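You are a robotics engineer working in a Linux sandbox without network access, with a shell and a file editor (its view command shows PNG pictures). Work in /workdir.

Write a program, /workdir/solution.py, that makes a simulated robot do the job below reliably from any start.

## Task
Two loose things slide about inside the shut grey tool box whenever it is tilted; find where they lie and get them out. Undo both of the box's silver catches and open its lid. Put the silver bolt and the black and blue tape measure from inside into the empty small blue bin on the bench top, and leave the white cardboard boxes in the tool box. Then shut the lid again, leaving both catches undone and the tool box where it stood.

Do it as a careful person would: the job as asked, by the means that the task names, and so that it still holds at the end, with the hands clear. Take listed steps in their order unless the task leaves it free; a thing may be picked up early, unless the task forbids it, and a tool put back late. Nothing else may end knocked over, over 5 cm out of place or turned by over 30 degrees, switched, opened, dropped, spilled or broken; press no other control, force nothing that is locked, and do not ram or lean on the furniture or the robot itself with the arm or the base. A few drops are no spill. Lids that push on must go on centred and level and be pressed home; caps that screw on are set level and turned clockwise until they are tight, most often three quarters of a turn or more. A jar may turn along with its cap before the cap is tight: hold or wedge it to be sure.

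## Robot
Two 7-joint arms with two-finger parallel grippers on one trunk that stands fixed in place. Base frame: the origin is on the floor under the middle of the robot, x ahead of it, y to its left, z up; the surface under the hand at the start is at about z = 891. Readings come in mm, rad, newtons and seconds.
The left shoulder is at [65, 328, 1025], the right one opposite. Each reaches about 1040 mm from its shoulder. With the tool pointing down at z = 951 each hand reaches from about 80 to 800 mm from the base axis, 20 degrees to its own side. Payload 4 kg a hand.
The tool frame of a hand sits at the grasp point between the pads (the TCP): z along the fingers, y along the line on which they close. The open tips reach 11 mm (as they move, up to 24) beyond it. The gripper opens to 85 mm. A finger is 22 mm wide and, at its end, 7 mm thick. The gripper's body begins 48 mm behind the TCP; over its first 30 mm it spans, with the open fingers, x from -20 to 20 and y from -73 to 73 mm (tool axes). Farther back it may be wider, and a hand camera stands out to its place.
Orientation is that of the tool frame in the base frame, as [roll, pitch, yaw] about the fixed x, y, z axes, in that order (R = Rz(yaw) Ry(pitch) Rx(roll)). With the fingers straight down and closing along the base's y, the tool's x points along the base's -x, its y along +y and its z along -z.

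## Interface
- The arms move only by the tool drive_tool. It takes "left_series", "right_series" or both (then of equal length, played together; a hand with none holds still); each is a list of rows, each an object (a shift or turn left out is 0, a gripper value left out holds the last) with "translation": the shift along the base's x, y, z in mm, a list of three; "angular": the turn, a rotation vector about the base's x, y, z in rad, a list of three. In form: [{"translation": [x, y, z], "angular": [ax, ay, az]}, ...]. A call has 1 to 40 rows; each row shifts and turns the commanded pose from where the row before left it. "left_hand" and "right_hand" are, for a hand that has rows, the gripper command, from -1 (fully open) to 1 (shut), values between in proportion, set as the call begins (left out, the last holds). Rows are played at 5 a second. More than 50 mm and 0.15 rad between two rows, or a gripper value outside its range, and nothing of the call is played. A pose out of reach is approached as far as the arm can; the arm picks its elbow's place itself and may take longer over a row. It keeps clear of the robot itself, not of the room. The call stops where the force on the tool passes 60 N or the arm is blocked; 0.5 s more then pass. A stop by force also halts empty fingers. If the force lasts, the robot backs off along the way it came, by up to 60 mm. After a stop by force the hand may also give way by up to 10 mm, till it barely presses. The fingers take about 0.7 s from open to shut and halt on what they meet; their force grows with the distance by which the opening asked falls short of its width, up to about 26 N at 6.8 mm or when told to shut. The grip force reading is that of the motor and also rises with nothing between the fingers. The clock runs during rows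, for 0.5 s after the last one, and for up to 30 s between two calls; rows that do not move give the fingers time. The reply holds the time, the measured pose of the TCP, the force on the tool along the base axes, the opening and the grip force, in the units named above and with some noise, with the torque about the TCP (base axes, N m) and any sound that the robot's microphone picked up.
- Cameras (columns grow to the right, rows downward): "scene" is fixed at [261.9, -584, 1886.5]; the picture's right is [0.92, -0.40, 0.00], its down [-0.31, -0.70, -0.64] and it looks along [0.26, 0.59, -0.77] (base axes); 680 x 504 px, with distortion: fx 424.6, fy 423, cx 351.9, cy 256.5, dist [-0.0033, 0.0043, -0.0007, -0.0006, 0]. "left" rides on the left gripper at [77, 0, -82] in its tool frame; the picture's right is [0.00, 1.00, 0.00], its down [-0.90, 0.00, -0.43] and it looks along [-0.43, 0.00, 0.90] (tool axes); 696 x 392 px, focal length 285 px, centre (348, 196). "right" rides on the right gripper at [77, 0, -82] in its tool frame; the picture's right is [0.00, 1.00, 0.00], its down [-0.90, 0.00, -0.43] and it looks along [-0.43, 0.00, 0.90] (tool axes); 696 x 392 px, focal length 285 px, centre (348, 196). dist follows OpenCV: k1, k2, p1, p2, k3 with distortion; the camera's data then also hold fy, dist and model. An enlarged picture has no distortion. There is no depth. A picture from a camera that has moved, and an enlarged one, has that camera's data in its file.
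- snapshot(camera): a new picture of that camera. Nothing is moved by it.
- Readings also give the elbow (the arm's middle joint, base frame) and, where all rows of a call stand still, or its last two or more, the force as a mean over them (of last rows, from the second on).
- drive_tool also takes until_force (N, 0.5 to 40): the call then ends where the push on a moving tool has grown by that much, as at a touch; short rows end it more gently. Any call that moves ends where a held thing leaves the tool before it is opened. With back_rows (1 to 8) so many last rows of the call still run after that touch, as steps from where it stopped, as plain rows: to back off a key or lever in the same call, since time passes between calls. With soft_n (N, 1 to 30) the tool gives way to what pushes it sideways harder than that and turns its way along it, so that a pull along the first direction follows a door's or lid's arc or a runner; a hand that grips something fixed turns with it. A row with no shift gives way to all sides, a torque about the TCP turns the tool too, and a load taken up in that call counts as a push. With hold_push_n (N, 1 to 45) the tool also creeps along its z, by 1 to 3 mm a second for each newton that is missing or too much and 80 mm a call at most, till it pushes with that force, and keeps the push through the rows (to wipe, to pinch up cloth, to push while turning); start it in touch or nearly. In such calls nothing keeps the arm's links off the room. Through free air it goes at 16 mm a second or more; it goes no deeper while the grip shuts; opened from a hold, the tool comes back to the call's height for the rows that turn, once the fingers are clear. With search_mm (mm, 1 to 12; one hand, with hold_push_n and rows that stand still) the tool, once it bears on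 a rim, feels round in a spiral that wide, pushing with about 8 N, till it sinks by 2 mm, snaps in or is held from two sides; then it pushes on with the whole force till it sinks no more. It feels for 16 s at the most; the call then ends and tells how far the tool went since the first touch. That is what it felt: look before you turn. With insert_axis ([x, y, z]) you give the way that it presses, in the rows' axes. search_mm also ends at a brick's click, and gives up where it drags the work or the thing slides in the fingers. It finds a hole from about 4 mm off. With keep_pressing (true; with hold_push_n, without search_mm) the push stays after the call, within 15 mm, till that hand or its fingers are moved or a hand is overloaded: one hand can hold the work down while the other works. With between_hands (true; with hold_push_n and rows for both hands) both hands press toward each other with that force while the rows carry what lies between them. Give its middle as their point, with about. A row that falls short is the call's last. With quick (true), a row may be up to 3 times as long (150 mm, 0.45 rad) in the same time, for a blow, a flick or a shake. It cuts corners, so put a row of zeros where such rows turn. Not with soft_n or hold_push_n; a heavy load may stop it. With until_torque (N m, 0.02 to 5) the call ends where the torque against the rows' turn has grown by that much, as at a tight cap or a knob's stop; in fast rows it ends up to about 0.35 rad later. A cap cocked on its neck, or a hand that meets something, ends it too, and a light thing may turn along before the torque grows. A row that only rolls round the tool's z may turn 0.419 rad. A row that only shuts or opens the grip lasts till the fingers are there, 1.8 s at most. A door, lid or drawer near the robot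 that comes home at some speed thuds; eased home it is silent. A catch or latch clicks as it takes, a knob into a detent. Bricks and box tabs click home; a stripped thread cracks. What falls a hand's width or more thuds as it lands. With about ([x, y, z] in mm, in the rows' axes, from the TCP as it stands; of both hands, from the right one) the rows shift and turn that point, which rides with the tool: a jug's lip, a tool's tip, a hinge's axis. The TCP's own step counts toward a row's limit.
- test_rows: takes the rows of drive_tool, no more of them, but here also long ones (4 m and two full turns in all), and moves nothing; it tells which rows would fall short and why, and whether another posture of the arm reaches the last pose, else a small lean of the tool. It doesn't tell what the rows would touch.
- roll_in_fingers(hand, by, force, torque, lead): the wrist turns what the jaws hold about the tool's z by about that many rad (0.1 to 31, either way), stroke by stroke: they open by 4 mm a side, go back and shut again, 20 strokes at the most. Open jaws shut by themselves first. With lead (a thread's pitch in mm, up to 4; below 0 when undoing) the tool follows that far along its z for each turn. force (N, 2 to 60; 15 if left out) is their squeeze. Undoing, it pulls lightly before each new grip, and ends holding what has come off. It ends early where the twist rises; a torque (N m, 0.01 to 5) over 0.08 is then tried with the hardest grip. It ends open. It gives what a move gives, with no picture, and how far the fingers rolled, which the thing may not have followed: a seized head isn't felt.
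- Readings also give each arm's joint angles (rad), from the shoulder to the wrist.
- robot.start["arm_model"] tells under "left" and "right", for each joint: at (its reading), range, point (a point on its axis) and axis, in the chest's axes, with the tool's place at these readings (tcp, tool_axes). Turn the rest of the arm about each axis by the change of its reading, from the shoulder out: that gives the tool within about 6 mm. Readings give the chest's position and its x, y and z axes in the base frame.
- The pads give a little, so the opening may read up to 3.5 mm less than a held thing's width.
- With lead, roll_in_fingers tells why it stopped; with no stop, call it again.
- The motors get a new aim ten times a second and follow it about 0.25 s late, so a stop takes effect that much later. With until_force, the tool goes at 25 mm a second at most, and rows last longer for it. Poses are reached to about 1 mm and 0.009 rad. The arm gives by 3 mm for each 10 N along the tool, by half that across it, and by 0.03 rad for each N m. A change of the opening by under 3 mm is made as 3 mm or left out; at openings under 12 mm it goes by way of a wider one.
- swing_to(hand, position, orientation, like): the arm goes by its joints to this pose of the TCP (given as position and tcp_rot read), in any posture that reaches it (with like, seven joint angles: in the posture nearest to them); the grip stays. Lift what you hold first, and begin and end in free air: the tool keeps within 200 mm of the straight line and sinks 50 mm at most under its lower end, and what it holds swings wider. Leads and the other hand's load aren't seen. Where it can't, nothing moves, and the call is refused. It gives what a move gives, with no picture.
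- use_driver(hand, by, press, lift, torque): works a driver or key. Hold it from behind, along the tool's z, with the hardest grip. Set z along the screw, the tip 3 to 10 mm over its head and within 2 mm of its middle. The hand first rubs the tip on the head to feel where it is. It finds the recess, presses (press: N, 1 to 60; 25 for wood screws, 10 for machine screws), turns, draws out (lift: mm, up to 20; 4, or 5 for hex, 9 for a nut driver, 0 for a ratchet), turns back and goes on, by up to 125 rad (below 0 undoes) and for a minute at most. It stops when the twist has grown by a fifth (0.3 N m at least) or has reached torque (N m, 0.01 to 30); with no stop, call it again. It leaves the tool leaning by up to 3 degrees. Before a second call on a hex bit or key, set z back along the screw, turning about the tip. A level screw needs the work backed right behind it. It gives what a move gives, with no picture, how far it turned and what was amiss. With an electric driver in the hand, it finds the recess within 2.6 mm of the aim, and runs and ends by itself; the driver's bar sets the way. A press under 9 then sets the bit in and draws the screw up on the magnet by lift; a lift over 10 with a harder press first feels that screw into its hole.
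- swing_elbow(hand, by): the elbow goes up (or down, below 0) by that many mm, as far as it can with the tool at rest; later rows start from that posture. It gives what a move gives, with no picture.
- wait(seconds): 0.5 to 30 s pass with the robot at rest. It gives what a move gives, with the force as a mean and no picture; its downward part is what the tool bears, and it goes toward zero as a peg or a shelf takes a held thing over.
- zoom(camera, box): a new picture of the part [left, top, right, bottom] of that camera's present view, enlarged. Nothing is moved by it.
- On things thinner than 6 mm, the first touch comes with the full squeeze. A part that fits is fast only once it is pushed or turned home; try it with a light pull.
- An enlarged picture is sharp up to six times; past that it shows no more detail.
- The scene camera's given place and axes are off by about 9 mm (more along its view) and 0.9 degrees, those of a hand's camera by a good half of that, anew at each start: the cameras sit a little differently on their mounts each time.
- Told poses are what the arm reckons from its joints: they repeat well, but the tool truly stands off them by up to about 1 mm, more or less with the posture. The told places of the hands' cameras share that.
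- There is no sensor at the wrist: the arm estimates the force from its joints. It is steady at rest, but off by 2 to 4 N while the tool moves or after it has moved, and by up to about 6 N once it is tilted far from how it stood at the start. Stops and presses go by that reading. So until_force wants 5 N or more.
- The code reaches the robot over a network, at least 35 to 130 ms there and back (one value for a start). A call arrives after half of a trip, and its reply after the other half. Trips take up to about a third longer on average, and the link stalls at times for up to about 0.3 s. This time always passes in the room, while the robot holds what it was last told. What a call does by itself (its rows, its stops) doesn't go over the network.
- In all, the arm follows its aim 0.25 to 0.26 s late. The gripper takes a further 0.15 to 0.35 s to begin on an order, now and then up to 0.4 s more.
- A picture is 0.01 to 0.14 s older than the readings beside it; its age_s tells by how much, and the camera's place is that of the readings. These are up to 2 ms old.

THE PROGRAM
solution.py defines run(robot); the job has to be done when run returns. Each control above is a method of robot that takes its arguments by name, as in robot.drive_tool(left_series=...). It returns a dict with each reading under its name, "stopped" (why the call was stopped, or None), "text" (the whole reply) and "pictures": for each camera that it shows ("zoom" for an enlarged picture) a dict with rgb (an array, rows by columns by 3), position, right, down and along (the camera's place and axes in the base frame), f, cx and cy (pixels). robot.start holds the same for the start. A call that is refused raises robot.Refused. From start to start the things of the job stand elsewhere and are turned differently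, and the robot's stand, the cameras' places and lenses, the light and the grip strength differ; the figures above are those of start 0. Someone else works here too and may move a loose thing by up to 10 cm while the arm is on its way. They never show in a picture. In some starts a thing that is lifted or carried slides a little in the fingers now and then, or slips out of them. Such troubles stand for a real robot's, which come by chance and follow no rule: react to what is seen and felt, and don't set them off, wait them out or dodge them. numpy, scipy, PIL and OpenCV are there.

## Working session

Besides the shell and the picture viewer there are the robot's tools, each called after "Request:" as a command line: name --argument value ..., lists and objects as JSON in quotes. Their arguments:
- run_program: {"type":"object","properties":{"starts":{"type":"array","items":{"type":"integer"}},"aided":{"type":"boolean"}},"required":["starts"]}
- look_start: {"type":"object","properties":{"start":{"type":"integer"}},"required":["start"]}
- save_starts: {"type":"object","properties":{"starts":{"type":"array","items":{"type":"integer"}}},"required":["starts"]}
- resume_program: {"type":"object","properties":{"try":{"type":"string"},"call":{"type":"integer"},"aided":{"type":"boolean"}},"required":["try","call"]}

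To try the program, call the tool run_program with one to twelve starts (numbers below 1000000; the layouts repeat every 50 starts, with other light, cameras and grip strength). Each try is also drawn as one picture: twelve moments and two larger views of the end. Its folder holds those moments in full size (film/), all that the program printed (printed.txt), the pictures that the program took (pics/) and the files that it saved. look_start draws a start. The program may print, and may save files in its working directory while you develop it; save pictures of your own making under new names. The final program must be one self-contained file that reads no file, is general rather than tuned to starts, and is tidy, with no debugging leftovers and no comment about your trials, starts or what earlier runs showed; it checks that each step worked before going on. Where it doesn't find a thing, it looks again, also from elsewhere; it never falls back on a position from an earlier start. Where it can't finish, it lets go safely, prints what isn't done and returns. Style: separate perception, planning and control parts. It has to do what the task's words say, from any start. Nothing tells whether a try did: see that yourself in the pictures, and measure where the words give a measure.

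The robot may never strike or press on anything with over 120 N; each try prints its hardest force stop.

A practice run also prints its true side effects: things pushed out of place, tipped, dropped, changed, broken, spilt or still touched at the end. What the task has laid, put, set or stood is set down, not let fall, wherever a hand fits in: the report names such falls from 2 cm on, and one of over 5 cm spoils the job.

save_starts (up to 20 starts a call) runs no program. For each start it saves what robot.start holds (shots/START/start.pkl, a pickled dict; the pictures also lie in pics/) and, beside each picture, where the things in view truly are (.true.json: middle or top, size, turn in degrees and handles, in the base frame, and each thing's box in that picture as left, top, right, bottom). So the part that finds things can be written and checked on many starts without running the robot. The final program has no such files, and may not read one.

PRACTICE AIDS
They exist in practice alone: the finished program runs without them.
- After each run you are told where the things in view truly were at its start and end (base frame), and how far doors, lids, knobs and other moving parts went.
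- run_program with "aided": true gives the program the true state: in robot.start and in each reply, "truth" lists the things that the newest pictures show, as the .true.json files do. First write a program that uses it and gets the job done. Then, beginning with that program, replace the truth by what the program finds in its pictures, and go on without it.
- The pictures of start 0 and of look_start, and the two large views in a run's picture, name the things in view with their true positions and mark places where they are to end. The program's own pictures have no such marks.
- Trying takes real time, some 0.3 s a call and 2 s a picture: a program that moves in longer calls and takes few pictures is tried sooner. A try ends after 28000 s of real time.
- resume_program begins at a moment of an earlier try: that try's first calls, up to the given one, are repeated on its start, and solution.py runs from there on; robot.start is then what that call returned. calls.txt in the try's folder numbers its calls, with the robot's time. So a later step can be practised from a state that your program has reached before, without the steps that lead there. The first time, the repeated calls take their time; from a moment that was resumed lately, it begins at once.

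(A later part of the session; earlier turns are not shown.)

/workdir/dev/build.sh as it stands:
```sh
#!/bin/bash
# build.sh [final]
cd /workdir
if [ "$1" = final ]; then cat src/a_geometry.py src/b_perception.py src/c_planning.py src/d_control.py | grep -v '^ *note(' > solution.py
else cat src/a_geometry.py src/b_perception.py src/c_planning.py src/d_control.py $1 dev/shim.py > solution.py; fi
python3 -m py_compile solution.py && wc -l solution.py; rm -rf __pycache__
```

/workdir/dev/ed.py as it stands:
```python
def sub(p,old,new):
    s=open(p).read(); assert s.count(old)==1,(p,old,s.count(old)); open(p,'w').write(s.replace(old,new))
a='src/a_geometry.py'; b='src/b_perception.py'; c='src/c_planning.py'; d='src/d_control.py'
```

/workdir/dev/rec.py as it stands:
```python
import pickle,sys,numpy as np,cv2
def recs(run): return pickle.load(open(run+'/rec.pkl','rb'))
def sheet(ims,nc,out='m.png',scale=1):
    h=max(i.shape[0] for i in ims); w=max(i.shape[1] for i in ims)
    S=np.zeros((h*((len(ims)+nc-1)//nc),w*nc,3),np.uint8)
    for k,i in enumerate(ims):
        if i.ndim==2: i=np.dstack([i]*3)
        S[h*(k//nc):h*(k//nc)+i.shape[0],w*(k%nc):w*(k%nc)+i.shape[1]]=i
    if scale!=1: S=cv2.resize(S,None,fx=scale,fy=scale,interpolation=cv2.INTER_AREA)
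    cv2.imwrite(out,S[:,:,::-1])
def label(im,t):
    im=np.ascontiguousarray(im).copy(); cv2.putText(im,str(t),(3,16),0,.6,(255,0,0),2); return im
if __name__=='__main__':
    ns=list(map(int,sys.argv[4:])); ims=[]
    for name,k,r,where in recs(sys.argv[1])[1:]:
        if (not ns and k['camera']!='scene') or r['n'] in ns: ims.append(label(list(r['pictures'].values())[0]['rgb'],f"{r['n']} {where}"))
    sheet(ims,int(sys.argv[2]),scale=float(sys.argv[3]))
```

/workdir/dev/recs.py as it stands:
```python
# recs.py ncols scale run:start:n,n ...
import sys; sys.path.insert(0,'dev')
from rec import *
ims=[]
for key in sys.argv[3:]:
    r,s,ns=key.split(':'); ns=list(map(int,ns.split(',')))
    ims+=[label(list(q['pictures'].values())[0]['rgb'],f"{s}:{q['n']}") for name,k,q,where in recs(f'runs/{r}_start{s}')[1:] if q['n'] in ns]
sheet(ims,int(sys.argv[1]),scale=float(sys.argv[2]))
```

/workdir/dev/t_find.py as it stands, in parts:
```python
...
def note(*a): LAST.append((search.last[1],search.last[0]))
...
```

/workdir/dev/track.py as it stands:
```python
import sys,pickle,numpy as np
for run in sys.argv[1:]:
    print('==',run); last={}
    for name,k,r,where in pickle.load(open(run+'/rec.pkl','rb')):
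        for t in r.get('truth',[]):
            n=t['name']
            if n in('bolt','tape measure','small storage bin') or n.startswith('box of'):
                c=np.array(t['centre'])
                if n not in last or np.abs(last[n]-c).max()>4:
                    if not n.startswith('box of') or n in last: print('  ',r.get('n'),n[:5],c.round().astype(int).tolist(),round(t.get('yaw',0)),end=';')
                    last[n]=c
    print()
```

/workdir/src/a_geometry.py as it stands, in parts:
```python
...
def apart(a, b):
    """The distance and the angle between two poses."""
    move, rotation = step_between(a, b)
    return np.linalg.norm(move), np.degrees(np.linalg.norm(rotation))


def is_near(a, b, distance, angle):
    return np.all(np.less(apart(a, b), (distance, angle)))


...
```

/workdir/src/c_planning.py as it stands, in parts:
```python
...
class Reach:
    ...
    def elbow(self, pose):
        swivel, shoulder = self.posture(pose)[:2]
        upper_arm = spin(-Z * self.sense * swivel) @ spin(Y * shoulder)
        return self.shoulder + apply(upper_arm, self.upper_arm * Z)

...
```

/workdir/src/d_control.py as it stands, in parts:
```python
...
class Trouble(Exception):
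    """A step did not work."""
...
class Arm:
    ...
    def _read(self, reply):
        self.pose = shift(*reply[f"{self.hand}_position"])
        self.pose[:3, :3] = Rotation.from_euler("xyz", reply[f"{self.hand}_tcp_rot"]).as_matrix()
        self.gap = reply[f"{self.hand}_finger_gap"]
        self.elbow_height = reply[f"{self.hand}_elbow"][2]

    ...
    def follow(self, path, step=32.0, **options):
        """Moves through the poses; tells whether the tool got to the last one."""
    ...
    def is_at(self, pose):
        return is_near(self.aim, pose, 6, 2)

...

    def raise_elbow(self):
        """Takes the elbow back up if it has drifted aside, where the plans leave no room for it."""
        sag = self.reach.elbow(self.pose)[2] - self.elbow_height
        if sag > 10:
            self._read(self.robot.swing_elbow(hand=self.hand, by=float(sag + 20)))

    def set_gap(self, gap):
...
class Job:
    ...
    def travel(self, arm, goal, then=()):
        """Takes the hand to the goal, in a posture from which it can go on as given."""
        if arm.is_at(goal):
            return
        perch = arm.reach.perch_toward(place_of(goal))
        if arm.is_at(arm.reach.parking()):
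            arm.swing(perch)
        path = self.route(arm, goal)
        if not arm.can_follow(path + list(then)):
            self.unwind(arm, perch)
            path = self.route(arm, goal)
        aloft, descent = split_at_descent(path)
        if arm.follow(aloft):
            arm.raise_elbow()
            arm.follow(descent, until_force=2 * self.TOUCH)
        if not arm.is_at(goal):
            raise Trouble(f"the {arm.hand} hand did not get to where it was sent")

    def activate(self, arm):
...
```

Request:
run_program --starts '[661,670,635,652,654,656,657,659,660,662,663,665]' --aided true

```text
start 661: the program ran to its end; ended at 329 s after 172 calls; force stops 0; side effects: none; picture: runs/030_start661/film.png
truly, at the start (base frame, mm): left tool box catch middle [484.0, 360.0, 1009.0], turned to 0.0 degrees (shut 0.0, open 80.0); right tool box catch middle [484.0, 140.0, 1009.0], turned to 0.0 degrees (shut 0.0, open 80.0); tool box lid middle [598.0, 250.0, 1057.0], turned to -0.0 degrees (shut 0.0, open 105.0); small storage bin middle [406.0, -334.0, 966.0], turned -22.0 degrees
truly, at the end (base frame, mm): left tool box catch middle [469.0, 360.0, 979.0], turned to 80.0 degrees (shut 0.0, open 80.0); right tool box catch middle [469.0, 140.0, 979.0], turned to 80.0 degrees (shut 0.0, open 80.0); tool box lid middle [598.0, 250.0, 1057.0], turned to -0.0 degrees (shut 0.0, open 105.0); bolt middle [387.0, -373.0, 901.0], turned -107.0 degrees; small storage bin middle [406.0, -334.0, 966.0], turned -22.0 degrees; tape measure middle [423.0, -293.0, 928.0], turned -92.0 degrees
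truly, parts that move: left tool box catch turns from 0 (shut) to 80 (open) degrees: 0 at the start, 0 to 80 on the way, 80 at the end; right tool box catch turns from 0 (shut) to 80 (open) degrees: 0 at the start, 0 to 80 on the way, 80 at the end; tool box lid turns from 0 (shut) to 105 (open) degrees: -0 at the start, -0 to 105 on the way, -0 at the end
While trying to put the bolt into the bin: the bolt slipped out of the fingers.
All steps are done. The tool box stands 1 mm and 0 degrees from where it stood.

start 670: the program ran to its end; ended at 408 s after 203 calls; force stops 0; side effects: none; picture: runs/030_start670/film.png
truly, at the start (base frame, mm): left tool box catch middle [477.0, 208.0, 1009.0], turned to 0.0 degrees (shut 0.0, open 80.0); right tool box catch middle [632.0, 52.0, 1009.0], turned to 0.0 degrees (shut 0.0, open 80.0); tool box lid middle [635.0, 210.0, 1057.0], turned to -0.0 degrees (shut 0.0, open 105.0); small storage bin middle [789.0, -242.0, 966.0], turned -128.0 degrees; tool box middle [639.0, 215.0, 954.0], turned -45.0 degrees
truly, at the end (base frame, mm): left tool box catch middle [466.0, 198.0, 979.0], turned to 80.0 degrees (shut 0.0, open 80.0); right tool box catch middle [621.0, 42.0, 979.0], turned to 80.0 degrees (shut 0.0, open 80.0); tool box lid middle [634.0, 211.0, 1057.0], turned to -0.0 degrees (shut 0.0, open 105.0); bolt middle [763.0, -220.0, 901.0], turned 147.0 degrees; small storage bin middle [789.0, -242.0, 966.0], turned -128.0 degrees; tape measure middle [825.0, -268.0, 928.0], turned -37.0 degrees
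truly, parts that move: left tool box catch turns from 0 (shut) to 80 (open) degrees: 0 at the start, 0 to 80 on the way, 80 at the end; right tool box catch turns from 0 (shut) to 80 (open) degrees: 0 at the start, 0 to 80 on the way, 80 at the end; tool box lid turns from 0 (shut) to 105 (open) degrees: -0 at the start, -0 to 105 on the way, -0 at the end
While trying to put the bolt into the bin: the bolt slipped out of the fingers.
All steps are done. The tool box stands 1 mm and 0 degrees from where it stood.

start 635: the program ran to its end; ended at 306 s after 166 calls; force stops 0; side effects: none; picture: runs/030_start635/film.png
truly, at the start (base frame, mm): left tool box catch middle [484.0, 360.0, 1009.0], turned to 0.0 degrees (shut 0.0, open 80.0); right tool box catch middle [484.0, 140.0, 1009.0], turned to 0.0 degrees (shut 0.0, open 80.0); tool box lid middle [598.0, 250.0, 1057.0], turned to -0.0 degrees (shut 0.0, open 105.0); small storage bin middle [425.0, -242.0, 966.0], turned 171.0 degrees
truly, at the end (base frame, mm): left tool box catch middle [471.0, 361.0, 979.0], turned to 80.0 degrees (shut 0.0, open 80.0); right tool box catch middle [470.0, 141.0, 979.0], turned to 80.0 degrees (shut 0.0, open 80.0); tool box lid middle [599.0, 251.0, 1057.0], turned to -0.0 degrees (shut 0.0, open 105.0); bolt middle [427.0, -199.0, 901.0], turned 85.0 degrees; small storage bin middle [425.0, -242.0, 966.0], turned 171.0 degrees; tape measure middle [414.0, -290.0, 928.0], turned -99.0 degrees
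truly, parts that move: left tool box catch turns from 0 (shut) to 80 (open) degrees: 0 at the start, 0 to 80 on the way, 80 at the end; right tool box catch turns from 0 (shut) to 80 (open) degrees: 0 at the start, 0 to 80 on the way, 80 at the end; tool box lid turns from 0 (shut) to 105 (open) degrees: -0 at the start, -0 to 105 on the way, -0 at the end
While trying to put the bolt into the bin: the bolt slipped out of the fingers.
All steps are done. The tool box stands 4 mm and 0 degrees from where it stood.

start 652: the program ran to its end; ended at 323 s after 175 calls; force stops 0; side effects: none; picture: runs/030_start652/film.png
truly, at the start (base frame, mm): left tool box catch middle [434.0, 310.0, 1009.0], turned to 0.0 degrees (shut 0.0, open 80.0); right tool box catch middle [434.0, 90.0, 1009.0], turned to 0.0 degrees (shut 0.0, open 80.0); tool box lid middle [548.0, 200.0, 1057.0], turned to -0.0 degrees (shut 0.0, open 105.0); small storage bin middle [345.0, -317.0, 966.0], turned 168.0 degrees; tool box middle [553.0, 200.0, 954.0], turned -90.0 degrees
truly, at the end (base frame, mm): left tool box catch middle [420.0, 309.0, 979.0], turned to 80.0 degrees (shut 0.0, open 80.0); right tool box catch middle [420.0, 89.0, 979.0], turned to 80.0 degrees (shut 0.0, open 80.0); tool box lid middle [548.0, 199.0, 1057.0], turned to -0.0 degrees (shut 0.0, open 105.0); bolt middle [353.0, -291.0, 901.0], turned 75.0 degrees; small storage bin middle [345.0, -317.0, 966.0], turned 168.0 degrees; tape measure middle [332.0, -380.0, 928.0], turned -102.0 degrees
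truly, parts that move: left tool box catch turns from 0 (shut) to 80 (open) degrees: 0 at the start, 0 to 80 on the way, 80 at the end; right tool box catch turns from 0 (shut) to 80 (open) degrees: 0 at the start, 0 to 80 on the way, 80 at the end; tool box lid turns from 0 (shut) to 105 (open) degrees: -0 at the start, -0 to 105 on the way, -0 at the end
While trying to put the bolt into the bin: the bolt slipped out of the fingers.
All steps are done. The tool box stands 1 mm and 0 degrees from where it stood.

start 654: the program ran to its end; ended at 350 s after 180 calls; force stops 0; side effects: none; picture: runs/030_start654/film.png
truly, at the start (base frame, mm): left tool box catch middle [484.0, 310.0, 1009.0], turned to 0.0 degrees (shut 0.0, open 80.0); right tool box catch middle [484.0, 90.0, 1009.0], turned to 0.0 degrees (shut 0.0, open 80.0); tool box lid middle [598.0, 200.0, 1057.0], turned to -0.0 degrees (shut 0.0, open 105.0); small storage bin middle [423.0, -210.0, 966.0], turned -13.0 degrees; tool box middle [603.0, 200.0, 954.0], turned -90.0 degrees
truly, at the end (base frame, mm): left tool box catch middle [469.0, 310.0, 979.0], turned to 80.0 degrees (shut 0.0, open 80.0); right tool box catch middle [469.0, 90.0, 979.0], turned to 80.0 degrees (shut 0.0, open 80.0); tool box lid middle [598.0, 200.0, 1057.0], turned to -0.0 degrees (shut 0.0, open 105.0); bolt middle [414.0, -271.0, 901.0], turned -100.0 degrees; small storage bin middle [423.0, -210.0, 966.0], turned -13.0 degrees; tape measure middle [434.0, -167.0, 928.0], turned -82.0 degrees
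truly, parts that move: left tool box catch turns from 0 (shut) to 80 (open) degrees: 0 at the start, 0 to 80 on the way, 80 at the end; right tool box catch turns from 0 (shut) to 80 (open) degrees: 0 at the start, 0 to 80 on the way, 80 at the end; tool box lid turns from 0 (shut) to 105 (open) degrees: -0 at the start, -0 to 105 on the way, -0 at the end
While trying to put the bolt into the bin: the bolt slipped out of the fingers.
All steps are done. The tool box stands 0 mm and 0 degrees from where it stood.

start 656: the program ran to its end; ended at 553 s after 242 calls; force stops 0; side effects: none; picture: runs/030_start656/film.png
truly, at the start (base frame, mm): left tool box catch middle [534.0, 260.0, 1009.0], turned to 0.0 degrees (shut 0.0, open 80.0); right tool box catch middle [534.0, 40.0, 1009.0], turned to 0.0 degrees (shut 0.0, open 80.0); tool box lid middle [648.0, 150.0, 1057.0], turned to -0.0 degrees (shut 0.0, open 105.0); small storage bin middle [478.0, -420.0, 966.0], turned 6.0 degrees; tool box middle [653.0, 150.0, 954.0], turned -90.0 degrees
truly, at the end (base frame, mm): left tool box catch middle [519.0, 261.0, 979.0], turned to 80.0 degrees (shut 0.0, open 80.0); right tool box catch middle [518.0, 41.0, 979.0], turned to 80.0 degrees (shut 0.0, open 80.0); tool box lid middle [647.0, 151.0, 1057.0], turned to -0.0 degrees (shut 0.0, open 105.0); bolt middle [481.0, -447.0, 901.0], turned -78.0 degrees; small storage bin middle [478.0, -420.0, 966.0], turned 6.0 degrees; tape measure middle [472.0, -360.0, 928.0], turned -84.0 degrees
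truly, parts that move: left tool box catch turns from 0 (shut) to 80 (open) degrees: 0 at the start, 0 to 80 on the way, 80 at the end; right tool box catch turns from 0 (shut) to 80 (open) degrees: 0 at the start, 0 to 80 on the way, 80 at the end; tool box lid turns from 0 (shut) to 105 (open) degrees: -0 at the start, -0 to 105 on the way, -0 at the end
While trying to put the bolt into the bin: the bolt slipped out of the fingers.
While trying to put the bolt into the bin: the bolt slipped out of the fingers.
While trying to put the tape measure into the bin: the tape measure slipped out of the fingers.
While trying to put the tape measure into the bin: the tape measure slipped out of the fingers.
All steps are done. The tool box stands 4 mm and 0 degrees from where it stood.

start 657: the program ran to its end; ended at 312 s after 167 calls; force stops 0; side effects: none; picture: runs/030_start657/film.png
truly, at the start (base frame, mm): left tool box catch middle [434.0, 310.0, 1009.0], turned to 0.0 degrees (shut 0.0, open 80.0); right tool box catch middle [434.0, 90.0, 1009.0], turned to 0.0 degrees (shut 0.0, open 80.0); tool box lid middle [548.0, 200.0, 1057.0], turned to -0.0 degrees (shut 0.0, open 105.0); small storage bin middle [362.0, -243.0, 966.0], turned 2.0 degrees; tool box middle [553.0, 200.0, 954.0], turned -90.0 degrees
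truly, at the end (base frame, mm): left tool box catch middle [421.0, 313.0, 979.0], turned to 80.0 degrees (shut 0.0, open 80.0); right tool box catch middle [419.0, 93.0, 979.0], turned to 80.0 degrees (shut 0.0, open 80.0); tool box lid middle [549.0, 202.0, 1057.0], turned to -0.0 degrees (shut 0.0, open 105.0); bolt middle [360.0, -202.0, 903.0], turned 95.0 degrees; small storage bin middle [362.0, -243.0, 966.0], turned 2.0 degrees; tape measure middle [366.0, -288.0, 928.0], turned -67.0 degrees
truly, parts that move: left tool box catch turns from 0 (shut) to 80 (open) degrees: 0 at the start, 0 to 80 on the way, 80 at the end; right tool box catch turns from 0 (shut) to 80 (open) degrees: 0 at the start, 0 to 80 on the way, 80 at the end; tool box lid turns from 0 (shut) to 105 (open) degrees: -0 at the start, -0 to 105 on the way, -0 at the end
While trying to put the bolt into the bin: the bolt slipped out of the fingers.
All steps are done. The tool box stands 2 mm and 1 degrees from where it stood.

start 659: the program ran to its end; ended at 1010 s after 511 calls; force stops 0; side effects: stray bolt on the floor; picture: runs/030_start659/film.png
truly, at the start (base frame, mm): left tool box catch middle [484.0, 360.0, 1009.0], turned to 0.0 degrees (shut 0.0, open 80.0); right tool box catch middle [484.0, 140.0, 1009.0], turned to 0.0 degrees (shut 0.0, open 80.0); tool box lid middle [598.0, 250.0, 1057.0], turned to -0.0 degrees (shut 0.0, open 105.0); small storage bin middle [419.0, -169.0, 966.0], turned -5.0 degrees
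truly, at the end (base frame, mm): left tool box catch middle [469.0, 360.0, 979.0], turned to 80.0 degrees (shut 0.0, open 80.0); right tool box catch middle [469.0, 140.0, 979.0], turned to 80.0 degrees (shut 0.0, open 80.0); tool box lid middle [775.0, 250.0, 1110.0], turned to 105.0 degrees (shut 0.0, open 105.0); small storage bin middle [421.0, -169.0, 966.0], turned -5.0 degrees; tape measure middle [425.0, -124.0, 928.0], turned -75.0 degrees
truly, parts that move: left tool box catch turns from 0 (shut) to 80 (open) degrees: 0 at the start, 0 to 80 on the way, 80 at the end; right tool box catch turns from 0 (shut) to 80 (open) degrees: 0 at the start, 0 to 80 on the way, 80 at the end; tool box lid turns from 0 (shut) to 105 (open) degrees: -0 at the start, -0 to 105 on the way, 105 at the end
While trying to put the bolt into the bin: the bolt slipped out of the fingers.
While trying to put the bolt into the bin: the pictures do not show the bolt.
While trying to put the bolt into the bin: the pictures do not show the bolt.
While trying to put the bolt into the bin: the pictures do not show the bolt.
While trying to put the bolt into the bin: the pictures do not show the bolt.
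Stopped: the pictures do not show the bolt. Not done: put the bolt into the bin; shut the lid; see that the left catch is still undone; see that the right catch is still undone.

start 660: the program ran to its end; ended at 373 s after 179 calls; force stops 0; side effects: none; picture: runs/030_start660/film.png
truly, at the start (base frame, mm): left tool box catch middle [484.0, 310.0, 1009.0], turned to 0.0 degrees (shut 0.0, open 80.0); right tool box catch middle [484.0, 90.0, 1009.0], turned to 0.0 degrees (shut 0.0, open 80.0); tool box lid middle [598.0, 200.0, 1057.0], turned to -0.0 degrees (shut 0.0, open 105.0); small storage bin middle [429.0, -405.0, 966.0], turned -1.0 degrees; tool box middle [603.0, 200.0, 954.0], turned -90.0 degrees
truly, at the end (base frame, mm): left tool box catch middle [469.0, 309.0, 980.0], turned to 76.8 degrees (shut 0.0, open 80.0); right tool box catch middle [469.0, 89.0, 979.0], turned to 80.0 degrees (shut 0.0, open 80.0); tool box lid middle [598.0, 199.0, 1057.0], turned to -0.0 degrees (shut 0.0, open 105.0); bolt middle [426.0, -359.0, 901.0], turned 113.0 degrees; small storage bin middle [429.0, -405.0, 966.0], turned -1.0 degrees; tape measure middle [429.0, -450.0, 928.0], turned 90.0 degrees
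truly, parts that move: left tool box catch turns from 0 (shut) to 80 (open) degrees: 0 at the start, 0 to 76.8 on the way, 76.8 at the end; right tool box catch turns from 0 (shut) to 80 (open) degrees: 0 at the start, 0 to 80 on the way, 80 at the end; tool box lid turns from 0 (shut) to 105 (open) degrees: -0 at the start, -0 to 105 on the way, -0 at the end
While trying to put the bolt into the bin: the bolt slipped out of the fingers.
All steps are done. The tool box stands 3 mm and 0 degrees from where it stood.

start 662: the program ran to its end; ended at 355 s after 177 calls; force stops 0; side effects: none; picture: runs/030_start662/film.png
truly, at the start (base frame, mm): left tool box catch middle [434.0, 310.0, 1009.0], turned to 0.0 degrees (shut 0.0, open 80.0); right tool box catch middle [434.0, 90.0, 1009.0], turned to 0.0 degrees (shut 0.0, open 80.0); tool box lid middle [548.0, 200.0, 1057.0], turned to -0.0 degrees (shut 0.0, open 105.0); small storage bin middle [333.0, -380.0, 966.0], turned -175.0 degrees; tool box middle [553.0, 200.0, 954.0], turned -90.0 degrees
truly, at the end (base frame, mm): left tool box catch middle [419.0, 310.0, 979.0], turned to 80.0 degrees (shut 0.0, open 80.0); right tool box catch middle [419.0, 90.0, 979.0], turned to 80.0 degrees (shut 0.0, open 80.0); tool box lid middle [548.0, 200.0, 1057.0], turned to -0.0 degrees (shut 0.0, open 105.0); bolt middle [339.0, -440.0, 902.0], turned -88.0 degrees; small storage bin middle [333.0, -380.0, 966.0], turned -175.0 degrees; tape measure middle [329.0, -352.0, 928.0], turned -85.0 degrees
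truly, parts that move: left tool box catch turns from 0 (shut) to 80 (open) degrees: 0 at the start, 0 to 80 on the way, 80 at the end; right tool box catch turns from 0 (shut) to 80 (open) degrees: 0 at the start, 0 to 80 on the way, 80 at the end; tool box lid turns from 0 (shut) to 105 (open) degrees: -0 at the start, -0 to 105 on the way, -0 at the end
While trying to put the bolt into the bin: the bolt slipped out of the fingers.
All steps are done. The tool box stands 1 mm and 0 degrees from where it stood.

start 663: the program ran to its end; ended at 1005 s after 516 calls; force stops 0; side effects: none; picture: runs/030_start663/film.png
truly, at the start (base frame, mm): left tool box catch middle [434.0, 360.0, 1009.0], turned to 0.0 degrees (shut 0.0, open 80.0); right tool box catch middle [434.0, 140.0, 1009.0], turned to 0.0 degrees (shut 0.0, open 80.0); tool box lid middle [548.0, 250.0, 1057.0], turned to -0.0 degrees (shut 0.0, open 105.0); small storage bin middle [352.0, -282.0, 966.0], turned -160.0 degrees; tool box middle [553.0, 250.0, 954.0], turned -90.0 degrees
truly, at the end (base frame, mm): left tool box catch middle [419.0, 360.0, 979.0], turned to 80.0 degrees (shut 0.0, open 80.0); right tool box catch middle [419.0, 140.0, 980.0], turned to 78.2 degrees (shut 0.0, open 80.0); tool box lid middle [725.0, 250.0, 1110.0], turned to 105.0 degrees (shut 0.0, open 105.0); bolt middle [348.0, -134.0, 1044.0], turned -76.0 degrees; small storage bin middle [352.0, -282.0, 966.0], turned -160.0 degrees; tape measure middle [333.0, -226.0, 928.0], turned -70.0 degrees
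truly, parts that move: left tool box catch turns from 0 (shut) to 80 (open) degrees: 0 at the start, 0 to 80 on the way, 80 at the end; right tool box catch turns from 0 (shut) to 80 (open) degrees: 0 at the start, 0 to 78.2 on the way, 78.2 at the end; tool box lid turns from 0 (shut) to 105 (open) degrees: -0 at the start, -0 to 105 on the way, 105 at the end
While trying to put the bolt into the bin: the bolt slipped out of the fingers.
While trying to put the bolt into the bin: the pictures do not show the bolt.
While trying to put the bolt into the bin: the pictures do not show the bolt.
While trying to put the bolt into the bin: the pictures do not show the bolt.
While trying to put the bolt into the bin: the pictures do not show the bolt.
Stopped: the pictures do not show the bolt. Not done: put the bolt into the bin; shut the lid; see that the left catch is still undone; see that the right catch is still undone.

start 665: the program ran to its end; ended at 335 s after 167 calls; force stops 0; side effects: none; picture: runs/030_start665/film.png
truly, at the start (base frame, mm): left tool box catch middle [534.0, 360.0, 1009.0], turned to 0.0 degrees (shut 0.0, open 80.0); right tool box catch middle [534.0, 140.0, 1009.0], turned to 0.0 degrees (shut 0.0, open 80.0); tool box lid middle [648.0, 250.0, 1057.0], turned to -0.0 degrees (shut 0.0, open 105.0); small storage bin middle [448.0, -269.0, 966.0], turned -16.0 degrees; tool box middle [653.0, 250.0, 954.0], turned -90.0 degrees
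truly, at the end (base frame, mm): left tool box catch middle [520.0, 362.0, 979.0], turned to 80.0 degrees (shut 0.0, open 80.0); right tool box catch middle [519.0, 142.0, 979.0], turned to 80.0 degrees (shut 0.0, open 80.0); tool box lid middle [648.0, 251.0, 1057.0], turned to -0.0 degrees (shut 0.0, open 105.0); bolt middle [442.0, -309.0, 901.0], turned -103.0 degrees; small storage bin middle [448.0, -269.0, 966.0], turned -16.0 degrees; tape measure middle [470.0, -213.0, 928.0], turned -87.0 degrees
truly, parts that move: left tool box catch turns from 0 (shut) to 80 (open) degrees: 0 at the start, 0 to 80 on the way, 80 at the end; right tool box catch turns from 0 (shut) to 80 (open) degrees: 0 at the start, 0 to 80 on the way, 80 at the end; tool box lid turns from 0 (shut) to 105 (open) degrees: -0 at the start, -0 to 105 on the way, -0 at the end
While trying to put the bolt into the bin: the bolt slipped out of the fingers.
All steps are done. The tool box stands 1 mm and 0 degrees from where it stood.
```

```bash
cd /workdir && export OMP_NUM_THREADS=1 OPENBLAS_NUM_THREADS=1 && python3 dev/falls.py 030; python3 dev/track.py runs/030_start656 runs/029_start653 | cut -c1-1200; cat dev/lg.sh; grep -n "stopped" runs/029_start653/log.txt runs/030_start*/log.txt | grep -v "held thing\|set_down/follow\|lead_lid" | sed 's/ q \[[^]]*\]//' | cut -c1-330
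```

```text
b I 030:635 [-177,-162,239] [-175,-237,6] 75 
b I 030:652 [-178,-66,239] [-184,-203,6] 137 
b I 030:654 [-176,-52,239] [-133,-167,6] 123 
b I 030:656 [-175,-48,241] [-223,-98,6] 69 
b I 030:657 [-178,-79,238] [-223,-102,8] 51 
b I 030:659 [-175,-126,239] [-999,-999,-999] 1200 
b I 030:660 [-172,-285,243] [-167,-227,6] 58 
b I 030:661 [-180,-187,242] [-178,-215,6] 28 
b I 030:662 [-179,-93,240] [-125,-169,7] 93 
b I 030:663 [-188,-379,242] [-202,-384,153] 15 
b I 030:665 [-177,-128,238] [-130,-174,6] 66 
b I 030:670 [-174,-23,240] [-266,-50,6] 95 
b N 030:656 [0,-36,126] [2,-48,13] 12 
t N 030:656 [-14,-2,178] [-5,5,37] 12 
t N 030:656 [-9,-16,186] [-4,-10,37] 8 
== runs/030_start656
   None small [478, -420, 966] 6;   60 bolt [650, 100, 904] -90;   60 tape  [649, 192, 928] -90;   107 bolt [427, 52, 897] 56;   131 bolt [483, -448, 1069] -80;   136 bolt [481, -447, 901] -78;   168 tape  [645, 155, 928] -82;   190 tape  [646, 140, 928] -80;   209 tape  [473, -362, 1097] -84;   214 tape  [472, -360, 928] -84;
== runs/029_start653
   None small [331, -326, 966] -3;   60 bolt [550, 150, 904] -90;   60 tape  [549, 242, 928] -90;   88 bolt [270, -163, 896] -168;   138 bolt [315, -401, 1067] -121;   143 bolt [315, -403, 900] -121;   175 tape  [504, 242, 911] -86;   189 tape  [522, 196, 911] -86;   198 tape  [585, 190, 911] -85;   245 tape  [373, -79, 907] 134;   265 tape  [334, -281, 1087] 109;   270 tape  [335, -276, 911] 107;
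#!/bin/bash
# lg.sh run from to [width]
awk -v a=$2 -v b=$3 '$1+0>0{n=$1+0} n>=a && n<=b' $1/log.txt | sed "s/\([0-9]\)\.[0-9]\([],]\)/\1\2/g; s/ q \[[^]]*\]//; s/{'camera': //; s/; the commanded pose.*//; s/[']//g; s/carry_out.//; s/(small sto[^)]*),\?//; s/look_at.//; s/look.picture/PIC/;s/travel.follow/TRAVEL/" | cut -c1-${4:-170}
runs/029_start653/log.txt:212:184 carry_out/move/drag/follow l t 358.5 [504.8, 243.8, 951.0] F [-0.9, 0.1, -0.9] gap 0.0 28.5 ["stopped in row 3 (left hand): the force on the tool changed by as much as was asked; the commanded pose now lies on the row's line, as far along as the tool got"]
```

```bash
cd /workdir && export OMP_NUM_THREADS=1 OPENBLAS_NUM_THREADS=1 && dev/lg.sh runs/029_start653 183 237 150 | grep -v "^track\|^bolt\|^upright"; python3 dev/recs.py 3 0.62 029:653:189,193,198,205,209,215
```

```text
183 move/drag/TRAVEL l t 354.5 [504, 243, 1025] F [-0, 1, -1] gap 0.0 31.6 
184 move/drag/follow l t 358.5 [504, 243, 951] F [-0, 0, -0] gap 0.0 28.5 ["stopped in row 3 (left hand): the force on the tool changed by as much as 
185 move/drag/follow l t 361.4 [522, 197, 950] F [-2, 3, 9] gap 0.0 28.9 
186 move/drag/follow l t 362.8 [521, 196, 1020] F [-1, -0, -1] gap 0.0 31.1 
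188 is_in_bin/find/take_stock/inspect_box/look_from/TRAVEL l t 365.8 [477, 200, 1190] F [1, -1, 0] gap 0.0 30.8 
189 is_in_bin/find/take_stock/inspect_box/look_from/PIC left} [(bolt, [315, -403, 900], -121, 172),  (tape meas, [522, 196, 911], -86, 90)]
tape 0.54 [499. 195. 895.]
tape 0.75 [521. 198. 895.]
191 move/look_for/look_from/TRAVEL l t 376.9 [515, 251, 1122] F [-2, -1, -0] gap 0.0 31.4 
192 move/look_for/look_from/TRAVEL l t 379.0 [515, 251, 1086] F [0, 0, -0] gap 0.0 31.6 
193 move/look_for/look_from/PIC left} [(bolt, [315, -403, 900], -121, 172),  (tape meas, [522, 196, 911], -86, 90)]
tape 0.51 [497. 196. 895.]
tape 0.8 [521. 198. 895.]
194 move/pick_up/set_gap l t 385.6 [515, 251, 1086] F [0, 0, -0] gap 85.2 0.1 
196 move/pick_up/TRAVEL l t 387.8 [537, 184, 1116] F [-0, 0, -0] gap 85.2 0.1 
197 move/pick_up/TRAVEL l t 393.6 [537, 185, 988] F [-0, -0, 0] gap 85.2 0.1 
198 move/pick_up/PIC left} [(bolt, [315, -403, 900], -121, 172),  (tape meas, [585, 190, 911], -85, 90)]
tape 0.27 [558. 196. 895.]
tape 0.37 [555. 186. 895.]
200 move/pick_up/TRAVEL l t 397.0 [515, 251, 1109] F [0, 0, -1] gap 85.2 0.1 
201 move/pick_up/TRAVEL l t 398.7 [515, 251, 1086] F [-1, 0, -1] gap 85.2 0.1 
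202 move/pick_up/PIC left} [(bolt, [315, -403, 900], -121, 172),  (tape meas, [585, 190, 911], -85, 90)]
tape 0.32 [559. 211. 895.]
tape 0.36 [553. 190. 895.]
204 is_in_bin/find/take_stock/inspect_box/look_from/TRAVEL l t 403.4 [477, 200, 1191] F [-0, -1, -2] gap 85.2 0.1 
205 is_in_bin/find/take_stock/inspect_box/look_from/PIC left} [(bolt, [315, -403, 900], -121, 172),  (tape meas, [585, 190, 911], -85, 90)]
tape 0.45 [587. 178. 895.]
tape 0.88 [587. 192. 895.]
207 move/look_for/look_from/TRAVEL l t 411.9 [582, 246, 1109] F [1, -1, 0] gap 85.2 0.2 
208 move/look_for/look_from/TRAVEL l t 413.6 [581, 246, 1086] F [0, 0, -1] gap 85.2 0.0 
209 move/look_for/look_from/PIC left} [(bolt, [315, -403, 900], -121, 172),  (tape meas, [585, 190, 911], -85, 90)]
tape 0.53 [587. 208. 895.]
tape 0.89 [587. 192. 895.]
210 move/pick_up/set_gap l t 417.3 [581, 246, 1086] F [0, 0, -1] gap 85.2 0.0 
212 move/pick_up/TRAVEL l t 418.7 [567, 203, 1117] F [0, -0, -0] gap 85.2 0.2 
213 move/pick_up/TRAVEL l t 424.7 [567, 203, 989] F [1, -0, -1] gap 85.2 0.0 
214 move/pick_up/PIC left} [(bolt, [315, -403, 900], -121, 172),  (tape meas, [585, 190, 911], -85, 90)]
tape 0.39 [580. 190. 895.]
tape 0.82 [586. 191. 895.]
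215 move/pick_up/follow l t 428.8 [581, 191, 916] F [1, -1, 0] gap 85.2 0.1 
216 move/pick_up/set_gap l t 429.5 [582, 191, 916] F [1, -1, 0] gap 85.2 0.1 
217 move/pick_up/follow l t 430.8 [567, 203, 989] F [-0, 0, -1] gap 85.2 0.0 
219 is_in_bin/find/take_stock/inspect_box/look_from/TRAVEL l t 436.1 [476, 200, 1190] F [-0, -1, 0] gap 85.2 0.0 
220 is_in_bin/find/take_stock/inspect_box/look_from/PIC left} [(bolt, [315, -403, 900], -121, 172),  (tape meas, [585, 190, 911], -85, 90)]
tape 0.47 [587. 208. 895.]
tape 0.87 [587. 192. 895.]
222 move/look_for/look_from/TRAVEL l t 443.7 [590, 136, 1107] F [-0, -1, -1] gap 85.2 0.0 
224 is_in_bin/find/take_stock/inspect_box/look_from/TRAVEL l t 448.2 [478, 200, 1197] F [0, -1, -1] gap 85.2 0.1 
225 is_in_bin/find/take_stock/inspect_box/look_from/PIC left} [(bolt, [315, -403, 900], -121, 172),  (tape meas, [585, 190, 911], -85, 90)]
tape 0.47 [587. 208. 895.]
tape 0.86 [587. 192. 895.]
227 move/look_for/look_from/TRAVEL l t 456.0 [591, 136, 1114] F [-1, -0, -1] gap 85.2 0.0 
228 move/look_for/look_from/TRAVEL l t 457.7 [591, 136, 1093] F [-2, 0, -3] gap 85.2 0.0 
229 move/look_for/look_from/PIC left} [(bolt, [315, -403, 900], -121, 172),  (tape meas, [585, 190, 911], -85, 90)]
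tape 0.48 [585. 210. 895.]
tape 0.82 [587. 192. 895.]
230 move/pick_up/set_gap l t 460.6 [591, 136, 1092] F [-2, 1, -2] gap 85.2 0.0 
232 move/pick_up/TRAVEL l t 462.8 [570, 203, 1122] F [-0, -1, -1] gap 85.2 0.0 
233 move/pick_up/TRAVEL l t 468.6 [570, 202, 994] F [-1, 0, -1] gap 85.2 0.0 
234 move/pick_up/PIC left} [(bolt, [315, -403, 900], -121, 172),  (tape meas, [585, 190, 911], -85, 90)]
tape 0.37 [582. 192. 895.]
tape 0.84 [587. 188. 895.]
235 move/pick_up/follow l t 472.8 [583, 191, 922] F [-3, -0, -0] gap 85.2 0.0 
236 move/pick_up/set_gap l t 474.6 [584, 191, 923] F [-0, -1, -2] gap 70.4 38.8 
237 move/pick_up/follow l t 478.8 [361, 202, 1130] F [-0, -1, -4] gap 70.4 38.1 
```

View /workdir/m.png

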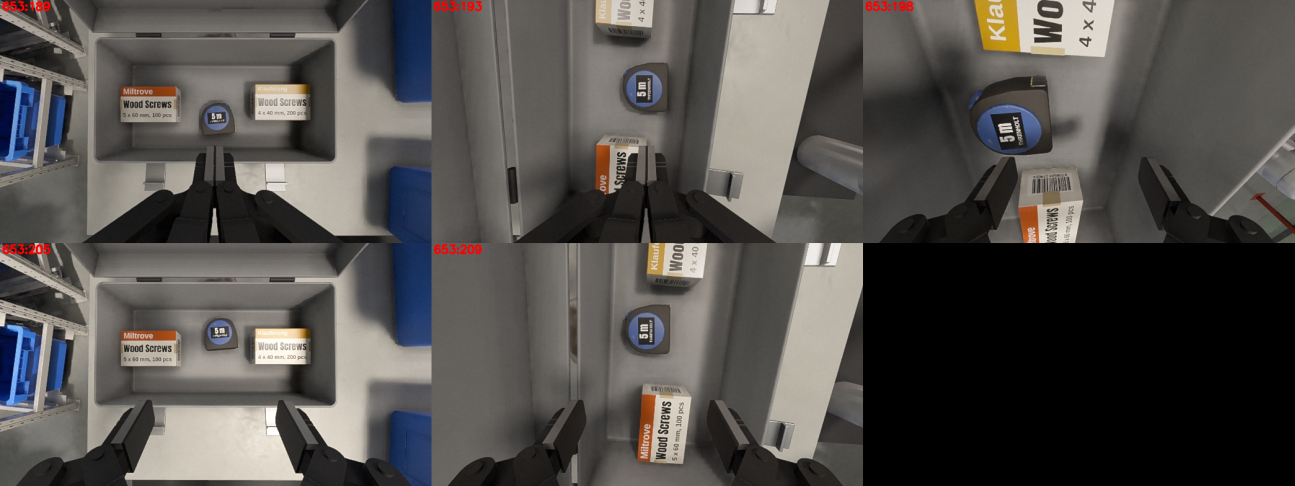

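```bash
cd /workdir && grep -E "^(213|215|216|222|227|233|235) " runs/029_start653/log.txt | cut -c1-260; grep -nE "^ *(215|222)\b" runs/029_start653/calls.txt | cut -c1-400; grep -l "did not get to where" runs/0{2,3}*/printed.txt; grep -h "fall short" runs/029_start653/log.txt | cut -c1-300
```

```text
213 carry_out/move/pick_up/travel/follow l t 424.7 [567.7, 203.6, 989.3] F [1.4, -0.5, -1.4] gap 85.2 0.0 q [0.14, 0.41, -0.03, 1.56, -0.14, 0.96, 1.38] 
215 carry_out/move/pick_up/follow l t 428.8 [581.9, 191.6, 916.4] F [1.2, -1.7, 0.3] gap 85.2 0.1 q [0.18, 0.52, -0.01, 1.63, -0.17, 0.78, 1.41] 
216 carry_out/move/pick_up/set_gap l t 429.5 [582.0, 191.7, 916.7] F [1.2, -1.8, 0.3] gap 85.2 0.1 q [0.18, 0.52, -0.01, 1.63, -0.17, 0.78, 1.41] 
222 carry_out/move/look_for/look_from/travel/follow l t 443.7 [590.6, 136.5, 1107.9] F [-0.6, -1.5, -1.6] gap 85.2 0.0 q [0.53, 0.76, 0.22, 0.56, 0.08, 1.93, -1.98] 
227 carry_out/move/look_for/look_from/travel/follow l t 456.0 [591.7, 136.2, 1114.6] F [-1.5, -0.4, -1.3] gap 85.2 0.0 q [0.52, 0.77, 0.22, 0.52, 0.08, 1.95, -1.97] 
233 carry_out/move/pick_up/travel/follow l t 468.6 [570.5, 202.9, 994.7] F [-1.9, 0.0, -1.2] gap 85.2 0.0 q [0.26, 0.41, 0.13, 1.55, -0.21, 0.99, -1.71] 
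235 carry_out/move/pick_up/follow l t 472.8 [583.7, 191.1, 922.9] F [-3.2, -0.4, -0.7] gap 85.2 0.0 q [0.27, 0.51, 0.11, 1.63, -0.24, 0.8, -1.68] 
215:215 428.8 s drive_tool
222:222 443.7 s drive_tool
runs/028_start640/printed.txt
runs/029_start653/printed.txt
```

```bash
cd /workdir && cat > /tmp/e.py <<'EOF'
exec(open('dev/ed.py').read())
sub(d,'''    def raise_elbow(self):
        """Takes the elbow back up if it has drifted aside, where the plans leave no room for it."""
        sag = self.reach.elbow(self.pose)[2] - self.elbow_height
        if sag > 10:
            self._read(self.robot.swing_elbow(hand=self.hand, by=float(sag + 20)))
''','''    def correct_drift(self):
        """In free air, takes the elbow back up to where the plans leave room for it, and the aim
        back to the tool, from which a press may have shifted it."""
        sag = self.reach.elbow(self.pose)[2] - self.elbow_height
        if sag > 10:
            self._read(self.robot.swing_elbow(hand=self.hand, by=float(sag + 20)))
        note("drift", np.round(apart(self.aim, self.pose), 1))
        if not is_near(self.aim, self.pose, 2, 1):
            self.aim = self.pose
''')
sub(d,'''        if arm.follow(aloft):
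            arm.raise_elbow()
            arm.follow(descent, until_force=2 * self.TOUCH)
        if not arm.is_at(goal):
            raise Trouble(f"the {arm.hand} hand did not get to where it was sent")
''','''        if arm.follow(aloft):
            arm.correct_drift()
            if arm.follow(descent, until_force=2 * self.TOUCH) or arm.is_at(goal):
                return
        raise Trouble(f"the {arm.hand} hand did not get to where it was sent")
''')
EOF
python3 /tmp/e.py && dev/build.sh && cat dev/sum.py
```

```text
1963 solution.py
# one line per try: oddities in the logs
import glob,re,sys,numpy as np
for run in sorted(sum([glob.glob(f'runs/{p}*') for p in sys.argv[1:]],[])):
    prev=None; o=[]; last={}; first={}; fmax=0; el=0
    for l in open(run+'/log.txt'):
        for n,p in re.findall(r"\('(bolt|tape meas|small sto)', \[(.*?)\]",l): last[n]=np.array(eval(p)); first.setdefault(n,last[n])
        if 'leant' in l or 'thud' in l or 'REFUSED' in l: o.append(l.split()[0]+':'+l[l.rfind('['):][:90].strip())
        if 'travel/unwind/swing' in l: o.append('unwind')
        el+='raise_elbow' in l
        m=re.match(r'(\d+) (\S+) ([lr]) t \S+ \[(.*?)\] F \[(.*?)\] gap (\S+) (\S+)',l)
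        if not m: continue
        cur=(m[1],m[2],m[3],np.array(eval(m[4])),np.array(eval(m[5])),float(m[6])); fmax=max(fmax,np.linalg.norm(cur[4]))
        if prev and prev[1].endswith('pick_up/follow') and cur[1].endswith('pick_up/set_gap'): o.append(f"{cur[2]}{cur[5]}/{(cur[3]-prev[3])[2]:.1f}")
        prev=cur
    print(run[5:],'Fmax',round(fmax),'elb',el,'bin moved',round(np.linalg.norm(last['small sto']-first['small sto'])),[round(np.linalg.norm((last[k]-last['small sto'])[:2])) for k in ('bolt','tape meas') if k in last],*o)
```

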